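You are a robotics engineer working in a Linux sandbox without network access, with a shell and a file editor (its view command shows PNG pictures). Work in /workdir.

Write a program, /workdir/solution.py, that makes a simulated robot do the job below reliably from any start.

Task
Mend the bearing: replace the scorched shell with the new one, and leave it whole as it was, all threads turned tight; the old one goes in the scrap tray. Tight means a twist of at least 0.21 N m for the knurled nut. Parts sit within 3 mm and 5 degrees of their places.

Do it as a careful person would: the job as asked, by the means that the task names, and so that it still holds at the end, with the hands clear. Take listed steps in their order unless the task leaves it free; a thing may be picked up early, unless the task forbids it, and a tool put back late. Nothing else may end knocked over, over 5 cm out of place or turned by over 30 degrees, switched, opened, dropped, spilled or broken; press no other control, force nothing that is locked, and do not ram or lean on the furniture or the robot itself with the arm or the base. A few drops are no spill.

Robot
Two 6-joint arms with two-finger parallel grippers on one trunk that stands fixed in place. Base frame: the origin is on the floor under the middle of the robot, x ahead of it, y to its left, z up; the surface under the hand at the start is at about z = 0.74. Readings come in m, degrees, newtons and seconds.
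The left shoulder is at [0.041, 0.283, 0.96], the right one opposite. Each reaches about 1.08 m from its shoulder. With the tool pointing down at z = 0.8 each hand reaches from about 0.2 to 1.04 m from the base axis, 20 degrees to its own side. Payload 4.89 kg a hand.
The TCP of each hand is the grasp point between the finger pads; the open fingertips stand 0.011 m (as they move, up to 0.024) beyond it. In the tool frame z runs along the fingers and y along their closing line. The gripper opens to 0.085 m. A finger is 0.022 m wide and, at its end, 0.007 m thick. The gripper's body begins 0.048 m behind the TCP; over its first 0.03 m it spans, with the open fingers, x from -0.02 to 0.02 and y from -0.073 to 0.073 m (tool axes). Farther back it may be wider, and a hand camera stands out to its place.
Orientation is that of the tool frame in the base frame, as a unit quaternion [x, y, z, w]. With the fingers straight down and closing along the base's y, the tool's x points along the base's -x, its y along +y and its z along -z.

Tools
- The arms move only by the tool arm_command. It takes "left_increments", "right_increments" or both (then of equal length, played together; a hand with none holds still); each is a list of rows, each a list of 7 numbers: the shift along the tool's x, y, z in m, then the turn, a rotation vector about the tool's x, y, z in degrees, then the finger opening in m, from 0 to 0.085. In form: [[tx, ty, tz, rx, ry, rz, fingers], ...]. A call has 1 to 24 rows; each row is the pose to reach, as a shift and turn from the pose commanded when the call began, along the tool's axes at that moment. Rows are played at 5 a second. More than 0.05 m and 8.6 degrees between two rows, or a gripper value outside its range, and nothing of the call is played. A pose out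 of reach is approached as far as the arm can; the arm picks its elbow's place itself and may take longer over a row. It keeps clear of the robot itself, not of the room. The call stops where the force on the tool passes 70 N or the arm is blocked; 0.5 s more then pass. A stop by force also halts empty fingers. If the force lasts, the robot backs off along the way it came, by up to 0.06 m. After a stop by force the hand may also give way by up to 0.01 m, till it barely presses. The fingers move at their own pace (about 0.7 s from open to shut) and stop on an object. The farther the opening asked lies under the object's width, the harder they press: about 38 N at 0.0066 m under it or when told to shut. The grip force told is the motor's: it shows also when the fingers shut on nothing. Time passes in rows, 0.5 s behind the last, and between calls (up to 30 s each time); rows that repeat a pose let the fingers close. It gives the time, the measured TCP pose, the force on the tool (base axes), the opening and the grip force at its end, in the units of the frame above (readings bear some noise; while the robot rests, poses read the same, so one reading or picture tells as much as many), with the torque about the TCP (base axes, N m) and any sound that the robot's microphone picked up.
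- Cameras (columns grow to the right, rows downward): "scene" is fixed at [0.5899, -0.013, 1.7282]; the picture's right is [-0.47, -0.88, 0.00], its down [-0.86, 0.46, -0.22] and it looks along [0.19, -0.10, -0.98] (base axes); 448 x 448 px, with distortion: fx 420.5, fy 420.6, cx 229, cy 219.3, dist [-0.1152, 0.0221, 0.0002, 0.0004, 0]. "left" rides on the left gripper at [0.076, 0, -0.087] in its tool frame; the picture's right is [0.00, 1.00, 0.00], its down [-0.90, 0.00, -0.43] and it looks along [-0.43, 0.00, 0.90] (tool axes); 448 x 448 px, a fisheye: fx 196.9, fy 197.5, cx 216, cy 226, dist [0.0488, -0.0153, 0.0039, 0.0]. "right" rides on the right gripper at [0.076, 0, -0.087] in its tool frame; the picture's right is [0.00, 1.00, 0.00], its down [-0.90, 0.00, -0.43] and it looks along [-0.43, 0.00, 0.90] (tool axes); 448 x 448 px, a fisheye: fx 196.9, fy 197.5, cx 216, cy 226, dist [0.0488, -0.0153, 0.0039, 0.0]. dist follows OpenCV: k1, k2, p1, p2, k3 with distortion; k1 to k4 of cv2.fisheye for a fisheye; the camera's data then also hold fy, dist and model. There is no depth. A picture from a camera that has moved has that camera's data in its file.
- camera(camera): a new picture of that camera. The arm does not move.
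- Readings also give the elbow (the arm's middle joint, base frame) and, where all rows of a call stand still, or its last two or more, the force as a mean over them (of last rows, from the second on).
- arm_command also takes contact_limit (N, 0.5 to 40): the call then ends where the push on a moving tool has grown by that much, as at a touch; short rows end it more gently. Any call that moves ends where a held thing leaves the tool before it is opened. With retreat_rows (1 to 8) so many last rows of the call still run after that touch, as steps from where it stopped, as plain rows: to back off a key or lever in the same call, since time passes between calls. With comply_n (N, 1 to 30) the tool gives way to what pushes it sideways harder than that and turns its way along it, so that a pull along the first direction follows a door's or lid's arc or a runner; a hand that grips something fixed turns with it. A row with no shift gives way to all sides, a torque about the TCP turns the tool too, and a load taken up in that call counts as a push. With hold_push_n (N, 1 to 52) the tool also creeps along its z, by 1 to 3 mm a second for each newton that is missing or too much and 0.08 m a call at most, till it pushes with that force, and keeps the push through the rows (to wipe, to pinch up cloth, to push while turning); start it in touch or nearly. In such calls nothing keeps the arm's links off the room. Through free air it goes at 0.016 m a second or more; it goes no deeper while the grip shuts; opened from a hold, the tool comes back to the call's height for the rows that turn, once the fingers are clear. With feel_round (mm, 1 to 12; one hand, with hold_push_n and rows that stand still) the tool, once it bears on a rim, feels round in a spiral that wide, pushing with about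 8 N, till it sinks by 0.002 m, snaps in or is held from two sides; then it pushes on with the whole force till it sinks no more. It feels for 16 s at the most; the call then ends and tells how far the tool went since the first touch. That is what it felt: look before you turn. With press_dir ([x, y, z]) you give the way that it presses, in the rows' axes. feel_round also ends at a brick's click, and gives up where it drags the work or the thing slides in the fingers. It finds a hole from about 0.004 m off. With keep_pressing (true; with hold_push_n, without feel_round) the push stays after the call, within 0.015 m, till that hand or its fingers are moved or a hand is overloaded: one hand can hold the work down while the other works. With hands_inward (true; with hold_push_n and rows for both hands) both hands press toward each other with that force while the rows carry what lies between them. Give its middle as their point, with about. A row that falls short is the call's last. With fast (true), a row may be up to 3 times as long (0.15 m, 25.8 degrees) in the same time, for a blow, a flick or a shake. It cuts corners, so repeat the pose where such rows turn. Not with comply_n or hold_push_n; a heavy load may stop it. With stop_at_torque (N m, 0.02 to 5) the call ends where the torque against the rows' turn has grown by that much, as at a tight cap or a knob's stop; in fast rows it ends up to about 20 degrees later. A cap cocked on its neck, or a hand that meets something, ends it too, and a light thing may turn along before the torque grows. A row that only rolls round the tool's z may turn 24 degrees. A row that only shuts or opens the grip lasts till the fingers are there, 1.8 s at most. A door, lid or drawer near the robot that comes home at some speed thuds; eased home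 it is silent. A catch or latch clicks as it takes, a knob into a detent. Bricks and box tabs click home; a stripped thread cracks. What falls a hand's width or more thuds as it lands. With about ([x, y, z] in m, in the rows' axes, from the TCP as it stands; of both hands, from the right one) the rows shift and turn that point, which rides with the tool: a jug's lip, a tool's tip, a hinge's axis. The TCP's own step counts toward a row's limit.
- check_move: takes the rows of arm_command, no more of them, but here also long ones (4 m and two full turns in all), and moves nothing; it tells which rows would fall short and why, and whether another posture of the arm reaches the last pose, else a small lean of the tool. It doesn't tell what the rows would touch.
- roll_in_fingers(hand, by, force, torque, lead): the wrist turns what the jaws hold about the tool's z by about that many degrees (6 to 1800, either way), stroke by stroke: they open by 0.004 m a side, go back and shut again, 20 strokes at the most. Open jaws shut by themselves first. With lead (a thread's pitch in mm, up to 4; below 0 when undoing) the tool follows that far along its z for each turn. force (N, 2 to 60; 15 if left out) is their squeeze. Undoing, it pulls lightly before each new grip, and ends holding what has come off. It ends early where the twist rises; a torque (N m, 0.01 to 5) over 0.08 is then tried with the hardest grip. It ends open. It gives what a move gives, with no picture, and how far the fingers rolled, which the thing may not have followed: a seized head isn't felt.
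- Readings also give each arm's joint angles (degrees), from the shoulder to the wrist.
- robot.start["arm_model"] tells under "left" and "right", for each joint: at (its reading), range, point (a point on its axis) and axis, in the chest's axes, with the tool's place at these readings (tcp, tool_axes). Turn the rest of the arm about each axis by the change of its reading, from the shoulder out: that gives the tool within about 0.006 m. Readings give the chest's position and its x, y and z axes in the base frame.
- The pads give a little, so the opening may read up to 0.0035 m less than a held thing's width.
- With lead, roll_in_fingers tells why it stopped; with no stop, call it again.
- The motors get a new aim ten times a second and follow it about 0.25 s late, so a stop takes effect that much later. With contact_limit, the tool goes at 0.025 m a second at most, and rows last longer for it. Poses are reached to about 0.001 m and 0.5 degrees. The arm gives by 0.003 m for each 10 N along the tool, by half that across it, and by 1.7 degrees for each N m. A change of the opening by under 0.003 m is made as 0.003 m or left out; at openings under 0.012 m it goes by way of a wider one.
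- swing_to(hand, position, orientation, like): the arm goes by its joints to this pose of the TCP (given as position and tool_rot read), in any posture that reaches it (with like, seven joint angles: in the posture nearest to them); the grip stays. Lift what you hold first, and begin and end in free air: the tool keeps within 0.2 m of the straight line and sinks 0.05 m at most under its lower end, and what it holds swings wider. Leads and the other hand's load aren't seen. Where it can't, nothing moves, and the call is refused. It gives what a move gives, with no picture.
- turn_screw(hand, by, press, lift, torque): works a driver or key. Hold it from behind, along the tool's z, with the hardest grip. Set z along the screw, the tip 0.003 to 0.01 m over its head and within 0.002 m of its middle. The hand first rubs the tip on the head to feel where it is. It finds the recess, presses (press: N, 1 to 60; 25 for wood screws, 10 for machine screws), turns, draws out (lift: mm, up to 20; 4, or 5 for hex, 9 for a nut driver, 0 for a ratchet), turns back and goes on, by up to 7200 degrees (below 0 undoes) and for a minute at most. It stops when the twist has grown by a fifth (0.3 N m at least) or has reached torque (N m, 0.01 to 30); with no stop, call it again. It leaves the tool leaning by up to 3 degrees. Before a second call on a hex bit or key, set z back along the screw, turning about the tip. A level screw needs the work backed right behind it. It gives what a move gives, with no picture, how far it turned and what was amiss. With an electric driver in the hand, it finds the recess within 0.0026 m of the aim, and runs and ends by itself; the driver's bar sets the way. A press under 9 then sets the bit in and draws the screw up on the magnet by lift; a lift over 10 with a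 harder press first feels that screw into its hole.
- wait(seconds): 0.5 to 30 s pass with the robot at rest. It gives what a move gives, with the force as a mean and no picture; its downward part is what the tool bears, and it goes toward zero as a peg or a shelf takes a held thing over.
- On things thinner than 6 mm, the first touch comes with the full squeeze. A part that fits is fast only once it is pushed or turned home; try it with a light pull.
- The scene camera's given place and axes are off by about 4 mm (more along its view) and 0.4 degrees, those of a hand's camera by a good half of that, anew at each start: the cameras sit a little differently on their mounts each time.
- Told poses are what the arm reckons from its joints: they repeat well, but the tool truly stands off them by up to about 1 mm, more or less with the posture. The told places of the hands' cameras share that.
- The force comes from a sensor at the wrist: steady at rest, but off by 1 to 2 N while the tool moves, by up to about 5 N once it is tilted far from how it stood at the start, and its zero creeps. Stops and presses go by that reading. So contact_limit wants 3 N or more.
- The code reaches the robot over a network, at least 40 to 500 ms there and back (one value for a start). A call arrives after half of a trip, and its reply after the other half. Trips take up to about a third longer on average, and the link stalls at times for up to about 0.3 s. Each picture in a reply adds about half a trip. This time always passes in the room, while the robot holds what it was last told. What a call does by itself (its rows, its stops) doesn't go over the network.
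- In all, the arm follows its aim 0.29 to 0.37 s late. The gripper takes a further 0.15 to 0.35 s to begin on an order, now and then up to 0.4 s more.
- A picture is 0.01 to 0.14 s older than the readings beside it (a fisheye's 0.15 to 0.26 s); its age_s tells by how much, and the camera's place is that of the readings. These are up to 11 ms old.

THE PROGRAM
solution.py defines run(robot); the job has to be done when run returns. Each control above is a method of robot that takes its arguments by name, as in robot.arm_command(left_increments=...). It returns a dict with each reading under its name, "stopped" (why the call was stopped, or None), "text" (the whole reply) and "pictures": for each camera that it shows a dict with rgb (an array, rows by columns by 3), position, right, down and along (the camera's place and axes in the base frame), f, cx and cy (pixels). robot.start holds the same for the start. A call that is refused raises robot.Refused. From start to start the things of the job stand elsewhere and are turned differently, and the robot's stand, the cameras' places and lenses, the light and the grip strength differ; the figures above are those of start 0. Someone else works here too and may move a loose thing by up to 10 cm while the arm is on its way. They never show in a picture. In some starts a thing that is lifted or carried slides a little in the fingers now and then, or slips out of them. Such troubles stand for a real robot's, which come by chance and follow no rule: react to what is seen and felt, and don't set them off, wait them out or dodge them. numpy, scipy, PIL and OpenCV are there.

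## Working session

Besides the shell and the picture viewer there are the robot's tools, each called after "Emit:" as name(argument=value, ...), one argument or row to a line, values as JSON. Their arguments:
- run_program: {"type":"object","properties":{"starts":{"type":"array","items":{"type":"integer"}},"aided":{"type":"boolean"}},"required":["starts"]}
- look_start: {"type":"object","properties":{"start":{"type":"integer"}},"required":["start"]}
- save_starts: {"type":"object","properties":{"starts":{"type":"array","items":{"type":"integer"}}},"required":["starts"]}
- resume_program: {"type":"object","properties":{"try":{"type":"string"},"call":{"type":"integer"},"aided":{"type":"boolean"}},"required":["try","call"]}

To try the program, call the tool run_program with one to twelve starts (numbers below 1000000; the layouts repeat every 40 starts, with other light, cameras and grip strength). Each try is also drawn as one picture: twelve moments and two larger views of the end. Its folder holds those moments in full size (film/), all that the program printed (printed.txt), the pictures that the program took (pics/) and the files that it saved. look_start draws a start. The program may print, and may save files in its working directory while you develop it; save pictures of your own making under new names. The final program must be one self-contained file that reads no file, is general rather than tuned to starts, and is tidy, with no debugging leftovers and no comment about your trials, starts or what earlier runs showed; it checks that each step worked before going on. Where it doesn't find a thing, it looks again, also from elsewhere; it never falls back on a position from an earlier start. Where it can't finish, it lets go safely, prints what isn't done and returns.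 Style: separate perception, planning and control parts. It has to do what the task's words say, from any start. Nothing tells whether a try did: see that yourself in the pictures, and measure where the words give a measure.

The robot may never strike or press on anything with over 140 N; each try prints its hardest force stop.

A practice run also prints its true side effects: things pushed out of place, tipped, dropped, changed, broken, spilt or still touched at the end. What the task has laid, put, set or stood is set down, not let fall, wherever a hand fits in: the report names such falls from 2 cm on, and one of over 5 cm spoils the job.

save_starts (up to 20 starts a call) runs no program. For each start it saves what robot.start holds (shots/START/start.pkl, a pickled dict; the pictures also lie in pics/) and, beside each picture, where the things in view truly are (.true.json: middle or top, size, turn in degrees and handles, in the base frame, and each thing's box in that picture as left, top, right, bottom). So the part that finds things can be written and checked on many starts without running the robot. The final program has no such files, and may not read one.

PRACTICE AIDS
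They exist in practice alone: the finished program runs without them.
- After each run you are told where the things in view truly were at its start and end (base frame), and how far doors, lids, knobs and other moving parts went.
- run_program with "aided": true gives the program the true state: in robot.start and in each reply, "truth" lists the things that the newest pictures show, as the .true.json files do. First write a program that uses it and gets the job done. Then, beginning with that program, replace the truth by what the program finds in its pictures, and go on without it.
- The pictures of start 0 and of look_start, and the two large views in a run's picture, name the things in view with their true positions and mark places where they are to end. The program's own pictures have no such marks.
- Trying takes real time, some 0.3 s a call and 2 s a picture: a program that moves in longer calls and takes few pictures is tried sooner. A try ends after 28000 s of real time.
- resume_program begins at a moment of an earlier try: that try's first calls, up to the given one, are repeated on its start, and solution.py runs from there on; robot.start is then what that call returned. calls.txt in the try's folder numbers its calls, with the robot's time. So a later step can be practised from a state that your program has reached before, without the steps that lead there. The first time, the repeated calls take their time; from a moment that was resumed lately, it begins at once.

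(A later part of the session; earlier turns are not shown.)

Emit:
run_program(
  starts=[120,121,122,123,124,125,126,127,128,129,130,131],
)

```text
start 120: the program ran to its end; ended at 729 s after 346 calls; force stops 0; side effects: none; picture: runs/034_start120/film.png
truly, at the start (base frame, m): new shell middle [0.797, -0.262, 0.764], turned 131.0 degrees; bearing cap middle [0.81, -0.01, 0.808], turned -90.0 degrees; knurled nut middle [0.81, 0.032, 0.824], turned -90.0 degrees; knurled nut middle [0.81, -0.052, 0.824], turned -90.0 degrees; scorched shell middle [0.81, -0.01, 0.8], turned -90.0 degrees; scrap tray top [0.78, 0.175, 0.744], turned -90.0 degrees; scrap tray middle [0.78, 0.175, 0.756], turned -90.0 degrees; parts board middle [0.839, -0.217, 0.747], turned -117.0 degrees
truly, at the end (base frame, m): new shell middle [0.811, -0.01, 0.8], turned -90.0 degrees; bearing cap middle [0.811, -0.01, 0.808], turned -90.0 degrees; knurled nut middle [0.81, 0.032, 0.824], turned -39.0 degrees; knurled nut middle [0.81, -0.052, 0.824], turned 14.0 degrees; scorched shell middle [0.779, 0.177, 0.758], turned -90.0 degrees; scrap tray top [0.78, 0.175, 0.744], turned -90.0 degrees
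Done: find and measure the bearing.
Done: unscrew the first nut.
Done: unscrew the second nut.
Done: take the cap off.
Done: put the scorched shell in the scrap tray.
Done: seat the new shell.
Done: put the cap on.
Trying again: the fingers did not shut on the first nut.
Done: screw the first nut on tight.
Done: screw the second nut on tight.
Done: check that the first nut is still tight.
Done: check that the scorched shell is still in the tray.

start 121: the program ran to its end; ended at 730 s after 333 calls; force stops 0; side effects: none; picture: runs/034_start121/film.png
truly, at the start (base frame, m): new shell middle [0.894, -0.104, 0.754], turned -149.0 degrees; bearing cap middle [0.81, -0.01, 0.808], turned -90.0 degrees; knurled nut middle [0.81, 0.032, 0.824], turned -90.0 degrees; knurled nut middle [0.81, -0.052, 0.824], turned -90.0 degrees; scorched shell middle [0.81, -0.01, 0.8], turned -90.0 degrees; scrap tray top [0.78, 0.175, 0.744], turned -90.0 degrees; scrap tray middle [0.78, 0.175, 0.756], turned -90.0 degrees; parts board middle [0.77, -0.175, 0.747], turned -90.0 degrees
truly, at the end (base frame, m): new shell middle [0.811, -0.01, 0.8], turned 90.0 degrees; bearing cap middle [0.81, -0.01, 0.808], turned -90.0 degrees; knurled nut middle [0.81, 0.032, 0.824], turned -32.0 degrees; knurled nut middle [0.81, -0.052, 0.824], turned 63.0 degrees; scorched shell middle [0.78, 0.175, 0.758], turned -90.0 degrees; scrap tray top [0.78, 0.175, 0.744], turned -90.0 degrees
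Done: find and measure the bearing.
Done: unscrew the first nut.
Done: unscrew the second nut.
Done: take the cap off.
Done: put the scorched shell in the scrap tray.
Done: seat the new shell.
Done: put the cap on.
Done: screw the first nut on tight.
Done: screw the second nut on tight.
Done: check that the first nut is still tight.
Done: check that the scorched shell is still in the tray.

start 122: the program ran to its end; ended at 658 s after 329 calls; force stops 0; side effects: none; picture: runs/034_start122/film.png
truly, at the start (base frame, m): new shell middle [0.565, -0.052, 0.754], turned -92.0 degrees; bearing cap middle [0.61, 0.01, 0.808], turned 0.0 degrees; knurled nut middle [0.568, 0.01, 0.824], turned 0.0 degrees; knurled nut middle [0.652, 0.01, 0.824], turned 0.0 degrees; scorched shell middle [0.61, 0.01, 0.8], turned 0.0 degrees; scrap tray top [0.425, -0.02, 0.744], turned 0.0 degrees; leaflet middle [0.617, 0.235, 0.873], turned 14.0 degrees; parts board middle [0.775, -0.03, 0.747], turned 0.0 degrees
truly, at the end (base frame, m): new shell middle [0.61, 0.01, 0.8], turned 0.0 degrees; bearing cap middle [0.61, 0.009, 0.808], turned 0.0 degrees; knurled nut middle [0.568, 0.01, 0.824], turned 160.0 degrees; knurled nut middle [0.652, 0.01, 0.824], turned 51.0 degrees; scorched shell middle [0.425, -0.02, 0.758], turned 0.0 degrees; scrap tray top [0.425, -0.02, 0.744], turned 0.0 degrees; leaflet middle [0.617, 0.235, 0.873], turned 14.0 degrees
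Done: find and measure the bearing.
Done: unscrew the first nut.
Done: unscrew the second nut.
Done: take the cap off.
Done: put the scorched shell in the scrap tray.
Done: seat the new shell.
Done: put the cap on.
Done: screw the first nut on tight.
Done: screw the second nut on tight.
Done: check that the first nut is still tight.
Done: check that the scorched shell is still in the tray.

start 123: the program ran to its end; ended at 706 s after 344 calls; force stops 0; side effects: none; picture: runs/034_start123/film.png
truly, at the start (base frame, m): new shell middle [0.859, 0.015, 0.761], turned -58.0 degrees; bearing cap middle [0.81, 0.09, 0.808], turned -90.0 degrees; knurled nut middle [0.81, 0.132, 0.824], turned -90.0 degrees; knurled nut middle [0.81, 0.048, 0.824], turned -90.0 degrees; scorched shell middle [0.81, 0.09, 0.8], turned -90.0 degrees; scrap tray top [0.78, 0.275, 0.744], turned -90.0 degrees; parts board middle [0.77, -0.075, 0.747], turned -90.0 degrees; scrap tray middle [0.78, 0.275, 0.756], turned -90.0 degrees
truly, at the end (base frame, m): new shell middle [0.81, 0.09, 0.8], turned -90.0 degrees; bearing cap middle [0.81, 0.09, 0.808], turned -90.0 degrees; knurled nut middle [0.81, 0.132, 0.824], turned 41.0 degrees; knurled nut middle [0.81, 0.048, 0.824], turned -14.0 degrees; scorched shell middle [0.779, 0.274, 0.758], turned -90.0 degrees; scrap tray top [0.78, 0.275, 0.744], turned -90.0 degrees; scrap tray middle [0.78, 0.275, 0.756], turned -90.0 degrees
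Done: find and measure the bearing.
Done: unscrew the first nut.
Done: unscrew the second nut.
Trying again: the cap slipped out of the fingers.
Done: take the cap off.
Done: put the scorched shell in the scrap tray.
Trying again: the new shell slipped out of the fingers.
Trying again: the new shell slipped out of the fingers.
Done: seat the new shell.
Done: put the cap on.
Done: screw the first nut on tight.
Done: screw the second nut on tight.
Done: check that the first nut is still tight.
Done: check that the scorched shell is still in the tray.

start 124: the program ran to its end; ended at 628 s after 326 calls; force stops 0; side effects: none; picture: runs/034_start124/film.png
truly, at the start (base frame, m): new shell middle [0.686, -0.218, 0.754], turned -121.0 degrees; bearing cap middle [0.81, -0.01, 0.808], turned -90.0 degrees; knurled nut middle [0.81, 0.032, 0.824], turned -90.0 degrees; knurled nut middle [0.81, -0.052, 0.824], turned -90.0 degrees; scorched shell middle [0.81, -0.01, 0.8], turned -90.0 degrees; scrap tray top [0.78, 0.175, 0.744], turned -90.0 degrees; scrap tray middle [0.78, 0.175, 0.756], turned -90.0 degrees; parts board middle [0.701, -0.126, 0.747], turned -66.0 degrees
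truly, at the end (base frame, m): new shell middle [0.81, -0.01, 0.8], turned -90.0 degrees; bearing cap middle [0.81, -0.01, 0.808], turned -90.0 degrees; knurled nut middle [0.81, 0.032, 0.824], turned -160.0 degrees; knurled nut middle [0.81, -0.052, 0.824], turned 42.0 degrees; scorched shell middle [0.781, 0.175, 0.758], turned -90.0 degrees; scrap tray top [0.78, 0.175, 0.744], turned -90.0 degrees
Done: find and measure the bearing.
Done: unscrew the first nut.
Done: unscrew the second nut.
Done: take the cap off.
Done: put the scorched shell in the scrap tray.
Done: seat the new shell.
Trying again: the cap slipped out of the fingers.
Done: put the cap on.
Done: screw the first nut on tight.
Done: screw the second nut on tight.
Done: check that the first nut is still tight.
Done: check that the scorched shell is still in the tray.

start 125: the program ran to its end; ended at 723 s after 309 calls; force stops 0; side effects: none; picture: runs/034_start125/film.png
truly, at the start (base frame, m): new shell middle [0.755, -0.17, 0.768], turned -107.0 degrees; bearing cap middle [0.81, -0.01, 0.808], turned -90.0 degrees; knurled nut middle [0.81, 0.032, 0.824], turned -90.0 degrees; knurled nut middle [0.81, -0.052, 0.824], turned -90.0 degrees; scorched shell middle [0.81, -0.01, 0.8], turned -90.0 degrees; scrap tray top [0.78, 0.175, 0.744], turned -90.0 degrees; parts board middle [0.782, -0.204, 0.747], turned -116.0 degrees; scrap tray middle [0.78, 0.175, 0.756], turned -90.0 degrees
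truly, at the end (base frame, m): new shell middle [0.809, -0.01, 0.8], turned -90.0 degrees; bearing cap middle [0.81, -0.01, 0.808], turned -90.0 degrees; knurled nut middle [0.81, 0.032, 0.824], turned 44.0 degrees; knurled nut middle [0.81, -0.052, 0.824], turned -14.0 degrees; scorched shell middle [0.78, 0.178, 0.758], turned -90.0 degrees; scrap tray top [0.78, 0.175, 0.744], turned -90.0 degrees
Done: find and measure the bearing.
Done: unscrew the first nut.
Done: unscrew the second nut.
Done: take the cap off.
Done: put the scorched shell in the scrap tray.
Done: seat the new shell.
Done: put the cap on.
Done: screw the first nut on tight.
Done: screw the second nut on tight.
Done: check that the first nut is still tight.
Done: check that the scorched shell is still in the tray.

start 126: the program ran to its end; ended at 779 s after 341 calls; force stops 0; side effects: none; picture: runs/034_start126/film.png
truly, at the start (base frame, m): new shell middle [0.743, 0.056, 0.754], turned -94.0 degrees; bearing cap middle [0.81, -0.01, 0.808], turned -90.0 degrees; knurled nut middle [0.81, 0.032, 0.824], turned -90.0 degrees; knurled nut middle [0.81, -0.052, 0.824], turned -90.0 degrees; scorched shell middle [0.81, -0.01, 0.8], turned -90.0 degrees; scrap tray top [0.78, 0.175, 0.744], turned -90.0 degrees; scrap tray middle [0.78, 0.175, 0.756], turned -90.0 degrees
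truly, at the end (base frame, m): new shell middle [0.81, -0.01, 0.8], turned -90.0 degrees; bearing cap middle [0.81, -0.01, 0.808], turned -90.0 degrees; knurled nut middle [0.81, 0.032, 0.824], turned -65.0 degrees; knurled nut middle [0.81, -0.052, 0.824], turned -11.0 degrees; scorched shell middle [0.781, 0.175, 0.758], turned -60.0 degrees; scrap tray top [0.78, 0.175, 0.744], turned -90.0 degrees
Done: find and measure the bearing.
Done: unscrew the first nut.
Done: unscrew the second nut.
Done: take the cap off.
Done: put the scorched shell in the scrap tray.
Trying again: the new shell slipped out of the fingers.
Done: seat the new shell.
Done: put the cap on.
Trying again: the fingers did not shut on the first nut.
Done: screw the first nut on tight.
Done: screw the second nut on tight.
Done: check that the first nut is still tight.
Done: check that the scorched shell is still in the tray.

start 127: the program ran to its end; ended at 957 s after 412 calls; force stops 0; side effects: none; picture: runs/034_start127/film.png
truly, at the start (base frame, m): new shell middle [0.87, -0.085, 0.76], turned -35.0 degrees; bearing cap middle [0.81, -0.01, 0.808], turned -90.0 degrees; knurled nut middle [0.81, 0.032, 0.824], turned -90.0 degrees; knurled nut middle [0.81, -0.052, 0.824], turned -90.0 degrees; scorched shell middle [0.81, -0.01, 0.8], turned -90.0 degrees; scrap tray top [0.78, 0.175, 0.744], turned -90.0 degrees; scrap tray middle [0.78, 0.175, 0.756], turned -90.0 degrees; parts board middle [0.77, -0.175, 0.747], turned -90.0 degrees
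truly, at the end (base frame, m): new shell middle [0.811, -0.01, 0.8], turned -90.0 degrees; bearing cap middle [0.81, -0.01, 0.808], turned -90.0 degrees; knurled nut middle [0.81, 0.032, 0.824], turned -2.0 degrees; knurled nut middle [0.81, -0.052, 0.824], turned 28.0 degrees; scorched shell middle [0.781, 0.175, 0.758], turned -90.0 degrees; scrap tray top [0.78, 0.175, 0.744], turned -90.0 degrees
Done: find and measure the bearing.
Done: unscrew the first nut.
Done: unscrew the second nut.
Done: take the cap off.
Done: put the scorched shell in the scrap tray.
Done: seat the new shell.
Trying again: the fingers did not shut on the cap.
Done: put the cap on.
Done: screw the first nut on tight.
Done: screw the second nut on tight.
Done: check that the first nut is still tight.
Done: check that the scorched shell is still in the tray.

start 128: the program ran to its end; ended at 708 s after 345 calls; force stops 0; side effects: none; picture: runs/034_start128/film.png
truly, at the start (base frame, m): new shell middle [0.706, -0.117, 0.762], turned 7.0 degrees; bearing cap middle [0.81, -0.01, 0.808], turned -90.0 degrees; knurled nut middle [0.81, 0.032, 0.824], turned -90.0 degrees; knurled nut middle [0.81, -0.052, 0.824], turned -90.0 degrees; scorched shell middle [0.81, -0.01, 0.8], turned -90.0 degrees; scrap tray top [0.78, 0.175, 0.744], turned -90.0 degrees; parts board middle [0.694, -0.181, 0.747], turned -83.0 degrees; scrap tray middle [0.78, 0.175, 0.756], turned -90.0 degrees
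truly, at the end (base frame, m): new shell middle [0.81, -0.01, 0.8], turned -90.0 degrees; bearing cap middle [0.81, -0.01, 0.808], turned -90.0 degrees; knurled nut middle [0.81, 0.032, 0.824], turned -101.0 degrees; knurled nut middle [0.81, -0.052, 0.824], turned -34.0 degrees; scorched shell middle [0.779, 0.177, 0.758], turned -90.0 degrees; scrap tray top [0.78, 0.175, 0.744], turned -90.0 degrees; parts board middle [0.694, -0.181, 0.747], turned -83.0 degrees
Done: find and measure the bearing.
Done: unscrew the first nut.
Done: unscrew the second nut.
Done: take the cap off.
Done: put the scorched shell in the scrap tray.
Trying again: the fingers did not shut on the new shell.
Done: seat the new shell.
Trying again: the cap slipped out of the fingers.
Done: put the cap on.
Done: screw the first nut on tight.
Done: screw the second nut on tight.
Done: check that the first nut is still tight.
Done: check that the scorched shell is still in the tray.

start 129: the program ran to its end; ended at 761 s after 345 calls; force stops 0; side effects: none; picture: runs/034_start129/film.png
truly, at the start (base frame, m): new shell middle [0.712, -0.219, 0.766], turned -129.0 degrees; bearing cap middle [0.81, -0.01, 0.808], turned -90.0 degrees; knurled nut middle [0.81, 0.032, 0.824], turned -90.0 degrees; knurled nut middle [0.81, -0.052, 0.824], turned -90.0 degrees; scorched shell middle [0.81, -0.01, 0.8], turned -90.0 degrees; scrap tray top [0.78, 0.175, 0.744], turned -90.0 degrees; parts board middle [0.685, -0.169, 0.747], turned -87.0 degrees; scrap tray middle [0.78, 0.175, 0.756], turned -90.0 degrees
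truly, at the end (base frame, m): new shell middle [0.811, -0.01, 0.8], turned 90.0 degrees; bearing cap middle [0.811, -0.01, 0.808], turned -90.0 degrees; knurled nut middle [0.81, 0.032, 0.824], turned -30.0 degrees; knurled nut middle [0.81, -0.052, 0.824], turned 24.0 degrees; scorched shell middle [0.781, 0.175, 0.758], turned -90.0 degrees; scrap tray top [0.78, 0.175, 0.744], turned -90.0 degrees; parts board middle [0.685, -0.169, 0.747], turned -87.0 degrees
Done: find and measure the bearing.
Done: unscrew the first nut.
Done: unscrew the second nut.
Done: take the cap off.
Done: put the scorched shell in the scrap tray.
Done: seat the new shell.
Done: put the cap on.
Done: screw the first nut on tight.
Done: screw the second nut on tight.
Done: check that the first nut is still tight.
Done: check that the scorched shell is still in the tray.

start 130: the program ran to its end; ended at 728 s after 331 calls; force stops 0; side effects: none; picture: runs/034_start130/film.png
truly, at the start (base frame, m): new shell middle [0.865, -0.194, 0.754], turned 179.0 degrees; bearing cap middle [0.81, -0.01, 0.808], turned -90.0 degrees; knurled nut middle [0.81, 0.032, 0.824], turned -90.0 degrees; knurled nut middle [0.81, -0.052, 0.824], turned -90.0 degrees; scorched shell middle [0.81, -0.01, 0.8], turned -90.0 degrees; scrap tray top [0.78, 0.175, 0.744], turned -90.0 degrees; parts board middle [0.77, -0.175, 0.747], turned -90.0 degrees; scrap tray middle [0.78, 0.175, 0.756], turned -90.0 degrees
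truly, at the end (base frame, m): new shell middle [0.809, -0.01, 0.8], turned 90.0 degrees; bearing cap middle [0.81, -0.01, 0.808], turned -90.0 degrees; knurled nut middle [0.81, 0.032, 0.824], turned -20.0 degrees; knurled nut middle [0.81, -0.052, 0.824], turned 10.0 degrees; scorched shell middle [0.781, 0.175, 0.758], turned -60.0 degrees; scrap tray top [0.78, 0.175, 0.744], turned -90.0 degrees
Done: find and measure the bearing.
Done: unscrew the first nut.
Done: unscrew the second nut.
Done: take the cap off.
Done: put the scorched shell in the scrap tray.
Done: seat the new shell.
Done: put the cap on.
Done: screw the first nut on tight.
Done: screw the second nut on tight.
Done: check that the first nut is still tight.
Done: check that the scorched shell is still in the tray.

start 131: the program ran to its end; ended at 955 s after 408 calls; force stops 0; side effects: none; picture: runs/034_start131/film.png
truly, at the start (base frame, m): new shell middle [0.785, -0.172, 0.762], turned -130.0 degrees; bearing cap middle [0.81, -0.01, 0.808], turned -90.0 degrees; knurled nut middle [0.81, 0.032, 0.824], turned -90.0 degrees; knurled nut middle [0.81, -0.052, 0.824], turned -90.0 degrees; scorched shell middle [0.81, -0.01, 0.8], turned -90.0 degrees; scrap tray top [0.78, 0.175, 0.744], turned -90.0 degrees; parts board middle [0.714, -0.178, 0.747], turned -64.0 degrees; scrap tray middle [0.78, 0.175, 0.756], turned -90.0 degrees
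truly, at the end (base frame, m): new shell middle [0.81, -0.01, 0.8], turned -90.0 degrees; bearing cap middle [0.811, -0.01, 0.808], turned -90.0 degrees; knurled nut middle [0.81, 0.032, 0.824], turned 156.0 degrees; knurled nut middle [0.81, -0.052, 0.824], turned 13.0 degrees; scorched shell middle [0.781, 0.174, 0.758], turned -90.0 degrees; scrap tray top [0.78, 0.175, 0.744], turned -90.0 degrees; parts board middle [0.714, -0.178, 0.747], turned -64.0 degrees
Done: find and measure the bearing.
Done: unscrew the first nut.
Done: unscrew the second nut.
Done: take the cap off.
Done: put the scorched shell in the scrap tray.
Trying again: the fingers did not shut on the new shell.
Done: seat the new shell.
Trying again: the cap slipped out of the fingers.
Done: put the cap on.
Done: screw the first nut on tight.
Done: screw the second nut on tight.
Done: check that the first nut is still tight.
Done: check that the scorched shell is still in the tray.
```

```bash
cd /workdir; cat > dev/ends.py <<'E'
import cv2,glob,sys,numpy as np
ims=[]
for r in sys.argv[1:]:
    f=sorted(glob.glob(r+'/film/*.png')); a,b=cv2.imread(f[0]),cv2.imread(f[-1])
    a,b=[cv2.resize(x,(300,300),interpolation=cv2.INTER_AREA) for x in (a,b)]
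    cv2.putText(a,r.split('start')[1],(4,18),0,0.6,(0,255,255),2); ims.append(np.hstack([a,b]))
while len(ims)%3: ims.append(ims[0]*0)
cv2.imwrite('view/a.png',np.vstack([np.hstack(ims[i:i+3]) for i in range(0,len(ims),3)]))
E
python3 dev/ends.py runs/034_start*
```

```text
(no output)
```

View /workdir/view/a.png

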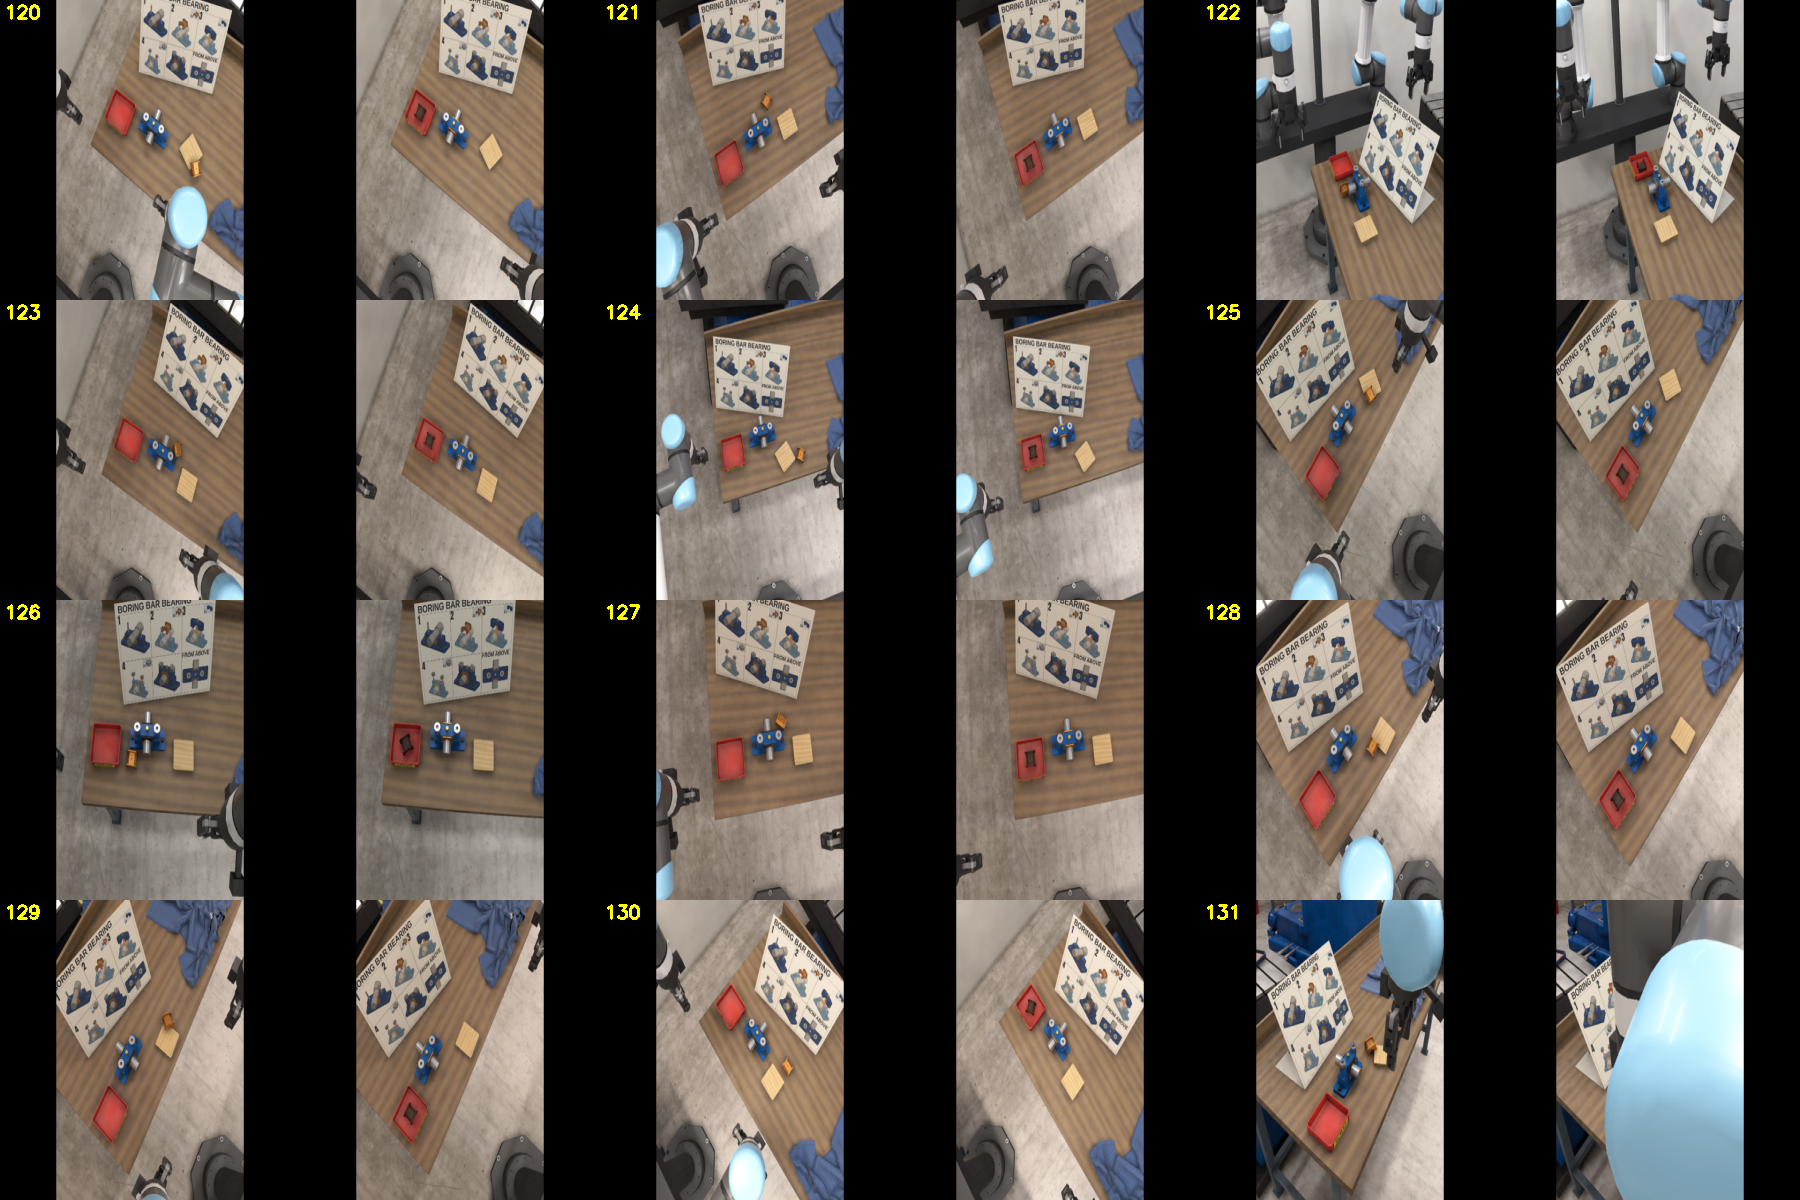

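Emit:
run_program(
  starts=[132,133,134,135,136,137,138,139,140,141,142,143],
)

```text
start 132: the program ran to its end; ended at 627 s after 310 calls; force stops 0; side effects: none; picture: runs/035_start132/film.png
truly, at the start (base frame, m): new shell middle [0.711, -0.012, 0.754], turned 176.0 degrees; bearing cap middle [0.81, -0.01, 0.808], turned -90.0 degrees; knurled nut middle [0.81, 0.032, 0.824], turned -90.0 degrees; knurled nut middle [0.81, -0.052, 0.824], turned -90.0 degrees; scorched shell middle [0.81, -0.01, 0.8], turned -90.0 degrees; scrap tray top [0.78, 0.175, 0.744], turned -90.0 degrees; scrap tray middle [0.78, 0.175, 0.756], turned -90.0 degrees; parts board middle [0.77, -0.175, 0.747], turned -90.0 degrees
truly, at the end (base frame, m): new shell middle [0.81, -0.01, 0.8], turned 90.0 degrees; bearing cap middle [0.81, -0.01, 0.808], turned -90.0 degrees; knurled nut middle [0.81, 0.032, 0.824], turned 58.0 degrees; knurled nut middle [0.81, -0.052, 0.824], turned -139.0 degrees; scorched shell middle [0.782, 0.175, 0.758], turned -90.0 degrees; scrap tray top [0.78, 0.175, 0.744], turned -90.0 degrees
Done: find and measure the bearing.
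Done: unscrew the first nut.
Done: unscrew the second nut.
Done: take the cap off.
Done: put the scorched shell in the scrap tray.
Done: seat the new shell.
Done: put the cap on.
Done: screw the first nut on tight.
Done: screw the second nut on tight.
Done: check that the first nut is still tight.
Done: check that the scorched shell is still in the tray.

start 133: the program ran to its end; ended at 956 s after 416 calls; force stops 0; side effects: none; picture: runs/035_start133/film.png
truly, at the start (base frame, m): new shell middle [0.737, -0.059, 0.754], turned -36.0 degrees; bearing cap middle [0.81, -0.01, 0.808], turned -90.0 degrees; knurled nut middle [0.81, 0.032, 0.824], turned -90.0 degrees; knurled nut middle [0.81, -0.052, 0.824], turned -90.0 degrees; scorched shell middle [0.81, -0.01, 0.8], turned -90.0 degrees; scrap tray top [0.78, 0.175, 0.744], turned -90.0 degrees; parts board middle [0.77, -0.175, 0.747], turned -90.0 degrees; scrap tray middle [0.78, 0.175, 0.756], turned -90.0 degrees
truly, at the end (base frame, m): new shell middle [0.81, -0.01, 0.8], turned 90.0 degrees; bearing cap middle [0.809, -0.01, 0.808], turned -90.0 degrees; knurled nut middle [0.81, 0.032, 0.824], turned -24.0 degrees; knurled nut middle [0.81, -0.052, 0.824], turned 148.0 degrees; scorched shell middle [0.781, 0.174, 0.758], turned -60.0 degrees; scrap tray top [0.78, 0.175, 0.744], turned -90.0 degrees
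Done: find and measure the bearing.
Done: unscrew the first nut.
Done: unscrew the second nut.
Done: take the cap off.
Done: put the scorched shell in the scrap tray.
Done: seat the new shell.
Done: put the cap on.
Trying again: the fingers did not shut on the first nut.
Trying again: the first nut slipped out of the fingers.
Trying again: the first nut slipped out of the fingers.
Done: screw the first nut on tight.
Done: screw the second nut on tight.
Done: check that the first nut is still tight.
Done: check that the scorched shell is still in the tray.

start 134: the program ran to its end; ended at 667 s after 307 calls; force stops 0; side effects: none; picture: runs/035_start134/film.png
truly, at the start (base frame, m): new shell middle [0.783, -0.121, 0.754], turned -121.0 degrees; bearing cap middle [0.81, -0.01, 0.808], turned -90.0 degrees; knurled nut middle [0.81, 0.032, 0.824], turned -90.0 degrees; knurled nut middle [0.81, -0.052, 0.824], turned -90.0 degrees; scorched shell middle [0.81, -0.01, 0.8], turned -90.0 degrees; scrap tray top [0.78, 0.175, 0.744], turned -90.0 degrees; parts board middle [0.723, -0.189, 0.747], turned -82.0 degrees; scrap tray middle [0.78, 0.175, 0.756], turned -90.0 degrees
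truly, at the end (base frame, m): new shell middle [0.81, -0.01, 0.8], turned -90.0 degrees; bearing cap middle [0.81, -0.01, 0.808], turned -90.0 degrees; knurled nut middle [0.81, 0.032, 0.824], turned -50.0 degrees; knurled nut middle [0.81, -0.052, 0.824], turned 19.0 degrees; scorched shell middle [0.78, 0.174, 0.758], turned -90.0 degrees; scrap tray top [0.78, 0.175, 0.744], turned -90.0 degrees; parts board middle [0.723, -0.189, 0.747], turned -82.0 degrees
Done: find and measure the bearing.
Done: unscrew the first nut.
Done: unscrew the second nut.
Done: take the cap off.
Done: put the scorched shell in the scrap tray.
Done: seat the new shell.
Done: put the cap on.
Done: screw the first nut on tight.
Done: screw the second nut on tight.
Done: check that the first nut is still tight.
Done: check that the scorched shell is still in the tray.

start 135: the program ran to its end; ended at 701 s after 348 calls; force stops 0; side effects: none; picture: runs/035_start135/film.png
truly, at the start (base frame, m): new shell middle [0.848, -0.116, 0.768], turned -108.0 degrees; bearing cap middle [0.81, -0.01, 0.808], turned -90.0 degrees; knurled nut middle [0.81, 0.032, 0.824], turned -90.0 degrees; knurled nut middle [0.81, -0.052, 0.824], turned -90.0 degrees; scorched shell middle [0.81, -0.01, 0.8], turned -90.0 degrees; scrap tray top [0.78, 0.175, 0.744], turned -90.0 degrees; scrap tray middle [0.78, 0.175, 0.756], turned -90.0 degrees; parts board middle [0.886, -0.127, 0.747], turned -81.0 degrees
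truly, at the end (base frame, m): new shell middle [0.81, -0.01, 0.8], turned -90.0 degrees; bearing cap middle [0.81, -0.01, 0.808], turned -90.0 degrees; knurled nut middle [0.81, 0.032, 0.824], turned -2.0 degrees; knurled nut middle [0.81, -0.052, 0.824], turned 35.0 degrees; scorched shell middle [0.781, 0.174, 0.758], turned -90.0 degrees; scrap tray top [0.78, 0.175, 0.744], turned -90.0 degrees
Done: find and measure the bearing.
Done: unscrew the first nut.
Done: unscrew the second nut.
Done: take the cap off.
Done: put the scorched shell in the scrap tray.
Done: seat the new shell.
Done: put the cap on.
Done: screw the first nut on tight.
Done: screw the second nut on tight.
Done: check that the first nut is still tight.
Done: check that the scorched shell is still in the tray.

start 136: the program ran to its end; ended at 727 s after 318 calls; force stops 0; side effects: none; picture: runs/035_start136/film.png
truly, at the start (base frame, m): new shell middle [0.686, -0.21, 0.761], turned 130.0 degrees; bearing cap middle [0.81, -0.01, 0.808], turned -90.0 degrees; knurled nut middle [0.81, 0.032, 0.824], turned -90.0 degrees; knurled nut middle [0.81, -0.052, 0.824], turned -90.0 degrees; scorched shell middle [0.81, -0.01, 0.8], turned -90.0 degrees; scrap tray top [0.78, 0.175, 0.744], turned -90.0 degrees; parts board middle [0.704, -0.136, 0.747], turned -119.0 degrees; scrap tray middle [0.78, 0.175, 0.756], turned -90.0 degrees; leaflet middle [1.017, -0.137, 0.873], turned -101.0 degrees
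truly, at the end (base frame, m): new shell middle [0.81, -0.01, 0.8], turned -90.0 degrees; bearing cap middle [0.81, -0.011, 0.808], turned -90.0 degrees; knurled nut middle [0.81, 0.032, 0.824], turned -85.0 degrees; knurled nut middle [0.81, -0.052, 0.824], turned -74.0 degrees; scorched shell middle [0.78, 0.178, 0.758], turned -90.0 degrees; scrap tray top [0.78, 0.175, 0.744], turned -90.0 degrees
Done: find and measure the bearing.
Done: unscrew the first nut.
Done: unscrew the second nut.
Done: take the cap off.
Done: put the scorched shell in the scrap tray.
Done: seat the new shell.
Done: put the cap on.
Done: screw the first nut on tight.
Done: screw the second nut on tight.
Done: check that the first nut is still tight.
Done: check that the scorched shell is still in the tray.

start 137: the program ran to its end; ended at 745 s after 326 calls; force stops 0; side effects: none; picture: runs/035_start137/film.png
truly, at the start (base frame, m): new shell middle [0.744, 0.07, 0.754], turned -94.0 degrees; bearing cap middle [0.81, -0.01, 0.808], turned -90.0 degrees; knurled nut middle [0.81, 0.032, 0.824], turned -90.0 degrees; knurled nut middle [0.81, -0.052, 0.824], turned -90.0 degrees; scorched shell middle [0.81, -0.01, 0.8], turned -90.0 degrees; scrap tray top [0.78, 0.175, 0.744], turned -90.0 degrees; parts board middle [0.77, -0.175, 0.747], turned -90.0 degrees; scrap tray middle [0.78, 0.175, 0.756], turned -90.0 degrees
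truly, at the end (base frame, m): new shell middle [0.81, -0.01, 0.8], turned -90.0 degrees; bearing cap middle [0.81, -0.01, 0.808], turned -90.0 degrees; knurled nut middle [0.81, 0.032, 0.824], turned 50.0 degrees; knurled nut middle [0.81, -0.052, 0.824], turned -18.0 degrees; scorched shell middle [0.78, 0.174, 0.758], turned -90.0 degrees; scrap tray top [0.78, 0.175, 0.744], turned -90.0 degrees
Done: find and measure the bearing.
Done: unscrew the first nut.
Done: unscrew the second nut.
Done: take the cap off.
Done: put the scorched shell in the scrap tray.
Done: seat the new shell.
Done: put the cap on.
Trying again: the first nut slipped out of the fingers.
Done: screw the first nut on tight.
Done: screw the second nut on tight.
Done: check that the first nut is still tight.
Done: check that the scorched shell is still in the tray.

start 138: the program ran to its end; ended at 764 s after 342 calls; force stops 0; side effects: none; picture: runs/035_start138/film.png
truly, at the start (base frame, m): new shell middle [0.78, -0.217, 0.762], turned 11.0 degrees; bearing cap middle [0.81, -0.01, 0.808], turned -90.0 degrees; knurled nut middle [0.81, 0.032, 0.824], turned -90.0 degrees; knurled nut middle [0.81, -0.052, 0.824], turned -90.0 degrees; scorched shell middle [0.81, -0.01, 0.8], turned -90.0 degrees; scrap tray top [0.78, 0.175, 0.744], turned -90.0 degrees; parts board middle [0.853, -0.218, 0.747], turned -94.0 degrees; scrap tray middle [0.78, 0.175, 0.756], turned -90.0 degrees
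truly, at the end (base frame, m): new shell middle [0.81, -0.01, 0.8], turned 90.0 degrees; bearing cap middle [0.811, -0.01, 0.808], turned -90.0 degrees; knurled nut middle [0.81, 0.032, 0.824], turned 2.0 degrees; knurled nut middle [0.81, -0.052, 0.824], turned -80.0 degrees; scorched shell middle [0.779, 0.175, 0.758], turned 90.0 degrees; scrap tray top [0.78, 0.175, 0.744], turned -90.0 degrees
Done: find and measure the bearing.
Done: unscrew the first nut.
Done: unscrew the second nut.
Done: take the cap off.
Done: put the scorched shell in the scrap tray.
Done: seat the new shell.
Done: put the cap on.
Done: screw the first nut on tight.
Done: screw the second nut on tight.
Done: check that the first nut is still tight.
Done: check that the scorched shell is still in the tray.

start 139: the program ran to its end; ended at 846 s after 351 calls; force stops 0; side effects: none; picture: runs/035_start139/film.png
truly, at the start (base frame, m): new shell middle [0.853, -0.216, 0.754], turned -20.0 degrees; bearing cap middle [0.81, -0.01, 0.808], turned -90.0 degrees; knurled nut middle [0.81, 0.032, 0.824], turned -90.0 degrees; knurled nut middle [0.81, -0.052, 0.824], turned -90.0 degrees; scorched shell middle [0.81, -0.01, 0.8], turned -90.0 degrees; scrap tray top [0.78, 0.175, 0.744], turned -90.0 degrees; scrap tray middle [0.78, 0.175, 0.756], turned -90.0 degrees; parts board middle [0.77, -0.175, 0.747], turned -90.0 degrees
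truly, at the end (base frame, m): new shell middle [0.81, -0.01, 0.8], turned 90.0 degrees; bearing cap middle [0.81, -0.01, 0.808], turned -90.0 degrees; knurled nut middle [0.81, 0.032, 0.824], turned 18.0 degrees; knurled nut middle [0.81, -0.052, 0.824], turned 19.0 degrees; scorched shell middle [0.779, 0.175, 0.758], turned -90.0 degrees; scrap tray top [0.78, 0.175, 0.744], turned -90.0 degrees
Done: find and measure the bearing.
Done: unscrew the first nut.
Done: unscrew the second nut.
Done: take the cap off.
Done: put the scorched shell in the scrap tray.
Trying again: the new shell slipped out of the fingers.
Done: seat the new shell.
Done: put the cap on.
Done: screw the first nut on tight.
Done: screw the second nut on tight.
Done: check that the first nut is still tight.
Done: check that the scorched shell is still in the tray.

start 140: the program ran to its end; ended at 721 s after 347 calls; force stops 0; side effects: none; picture: runs/035_start140/film.png
truly, at the start (base frame, m): new shell middle [0.788, -0.295, 0.754], turned -62.0 degrees; bearing cap middle [0.81, -0.01, 0.808], turned -90.0 degrees; knurled nut middle [0.81, 0.032, 0.824], turned -90.0 degrees; knurled nut middle [0.81, -0.052, 0.824], turned -90.0 degrees; scorched shell middle [0.81, -0.01, 0.8], turned -90.0 degrees; scrap tray top [0.78, 0.175, 0.744], turned -90.0 degrees; parts board middle [0.752, -0.206, 0.747], turned -105.0 degrees; scrap tray middle [0.78, 0.175, 0.756], turned -90.0 degrees
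truly, at the end (base frame, m): new shell middle [0.81, -0.01, 0.8], turned 90.0 degrees; bearing cap middle [0.81, -0.011, 0.808], turned -90.0 degrees; knurled nut middle [0.81, 0.032, 0.824], turned -60.0 degrees; knurled nut middle [0.81, -0.052, 0.824], turned -34.0 degrees; scorched shell middle [0.78, 0.175, 0.758], turned -90.0 degrees; scrap tray top [0.78, 0.175, 0.744], turned -90.0 degrees; parts board middle [0.752, -0.206, 0.747], turned -105.0 degrees
Done: find and measure the bearing.
Done: unscrew the first nut.
Done: unscrew the second nut.
Done: take the cap off.
Done: put the scorched shell in the scrap tray.
Done: seat the new shell.
Done: put the cap on.
Done: screw the first nut on tight.
Done: screw the second nut on tight.
Done: check that the first nut is still tight.
Done: check that the scorched shell is still in the tray.

start 141: the program ran to its end; ended at 643 s after 320 calls; force stops 0; side effects: none; picture: runs/035_start141/film.png
truly, at the start (base frame, m): new shell middle [0.657, -0.095, 0.762], turned -77.0 degrees; bearing cap middle [0.81, -0.01, 0.808], turned -90.0 degrees; knurled nut middle [0.81, 0.032, 0.824], turned -90.0 degrees; knurled nut middle [0.81, -0.052, 0.824], turned -90.0 degrees; scorched shell middle [0.81, -0.01, 0.8], turned -90.0 degrees; scrap tray top [0.78, 0.175, 0.744], turned -90.0 degrees; scrap tray middle [0.78, 0.175, 0.756], turned -90.0 degrees; parts board middle [0.699, -0.057, 0.747], turned -127.0 degrees
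truly, at the end (base frame, m): new shell middle [0.81, -0.01, 0.8], turned -90.0 degrees; bearing cap middle [0.811, -0.01, 0.808], turned -90.0 degrees; knurled nut middle [0.81, 0.032, 0.824], turned 32.0 degrees; knurled nut middle [0.81, -0.052, 0.824], turned 45.0 degrees; scorched shell middle [0.779, 0.175, 0.758], turned -90.0 degrees; scrap tray top [0.78, 0.175, 0.744], turned -90.0 degrees
Done: find and measure the bearing.
Done: unscrew the first nut.
Done: unscrew the second nut.
Done: take the cap off.
Done: put the scorched shell in the scrap tray.
Done: seat the new shell.
Done: put the cap on.
Done: screw the first nut on tight.
Done: screw the second nut on tight.
Done: check that the first nut is still tight.
Done: check that the scorched shell is still in the tray.

start 142: the program ran to its end; ended at 721 s after 350 calls; force stops 0; side effects: none; picture: runs/035_start142/film.png
truly, at the start (base frame, m): new shell middle [0.745, -0.071, 0.754], turned 127.0 degrees; bearing cap middle [0.81, -0.01, 0.808], turned -90.0 degrees; knurled nut middle [0.81, 0.032, 0.824], turned -90.0 degrees; knurled nut middle [0.81, -0.052, 0.824], turned -90.0 degrees; scorched shell middle [0.81, -0.01, 0.8], turned -90.0 degrees; scrap tray top [0.78, 0.175, 0.744], turned -90.0 degrees; parts board middle [0.77, -0.175, 0.747], turned -90.0 degrees; scrap tray middle [0.78, 0.175, 0.756], turned -90.0 degrees
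truly, at the end (base frame, m): new shell middle [0.81, -0.01, 0.8], turned 90.0 degrees; bearing cap middle [0.81, -0.01, 0.808], turned -90.0 degrees; knurled nut middle [0.81, 0.032, 0.824], turned -155.0 degrees; knurled nut middle [0.81, -0.052, 0.824], turned -33.0 degrees; scorched shell middle [0.78, 0.174, 0.758], turned -60.0 degrees; scrap tray top [0.78, 0.175, 0.744], turned -90.0 degrees
Done: find and measure the bearing.
Done: unscrew the first nut.
Done: unscrew the second nut.
Done: take the cap off.
Done: put the scorched shell in the scrap tray.
Done: seat the new shell.
Trying again: the fingers did not shut on the cap.
Done: put the cap on.
Done: screw the first nut on tight.
Done: screw the second nut on tight.
Done: check that the first nut is still tight.
Done: check that the scorched shell is still in the tray.

start 143: the program ran to its end; ended at 632 s after 326 calls; force stops 0; side effects: none; picture: runs/035_start143/film.png
truly, at the start (base frame, m): new shell middle [0.71, -0.004, 0.754], turned 88.0 degrees; bearing cap middle [0.81, -0.01, 0.808], turned -90.0 degrees; knurled nut middle [0.81, 0.032, 0.824], turned -90.0 degrees; knurled nut middle [0.81, -0.052, 0.824], turned -90.0 degrees; scorched shell middle [0.81, -0.01, 0.8], turned -90.0 degrees; scrap tray top [0.78, 0.175, 0.744], turned -90.0 degrees; parts board middle [0.77, -0.175, 0.747], turned -90.0 degrees; scrap tray middle [0.78, 0.175, 0.756], turned -90.0 degrees
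truly, at the end (base frame, m): new shell middle [0.81, -0.01, 0.8], turned -90.0 degrees; bearing cap middle [0.81, -0.01, 0.808], turned -90.0 degrees; knurled nut middle [0.81, 0.032, 0.824], turned -58.0 degrees; knurled nut middle [0.81, -0.052, 0.824], turned 30.0 degrees; scorched shell middle [0.781, 0.175, 0.758], turned -60.0 degrees; scrap tray top [0.78, 0.175, 0.744], turned -90.0 degrees
Done: find and measure the bearing.
Done: unscrew the first nut.
Done: unscrew the second nut.
Done: take the cap off.
Done: put the scorched shell in the scrap tray.
Done: seat the new shell.
Done: put the cap on.
Done: screw the first nut on tight.
Done: screw the second nut on tight.
Done: check that the first nut is still tight.
Done: check that the scorched shell is still in the tray.
```

```bash
cd /workdir && md5sum solution.py && python3 dev/ends.py runs/035_start* && ls view | head
```

```text
71a1cff1f842986524f86e0f06d84fce  solution.py
a.png
b.png
m_left_0.png
m_left_1.png
m_left_2.png
m_left_3.png
m_right_0.png
m_right_1.png
m_right_2.png
m_right_3.png
```

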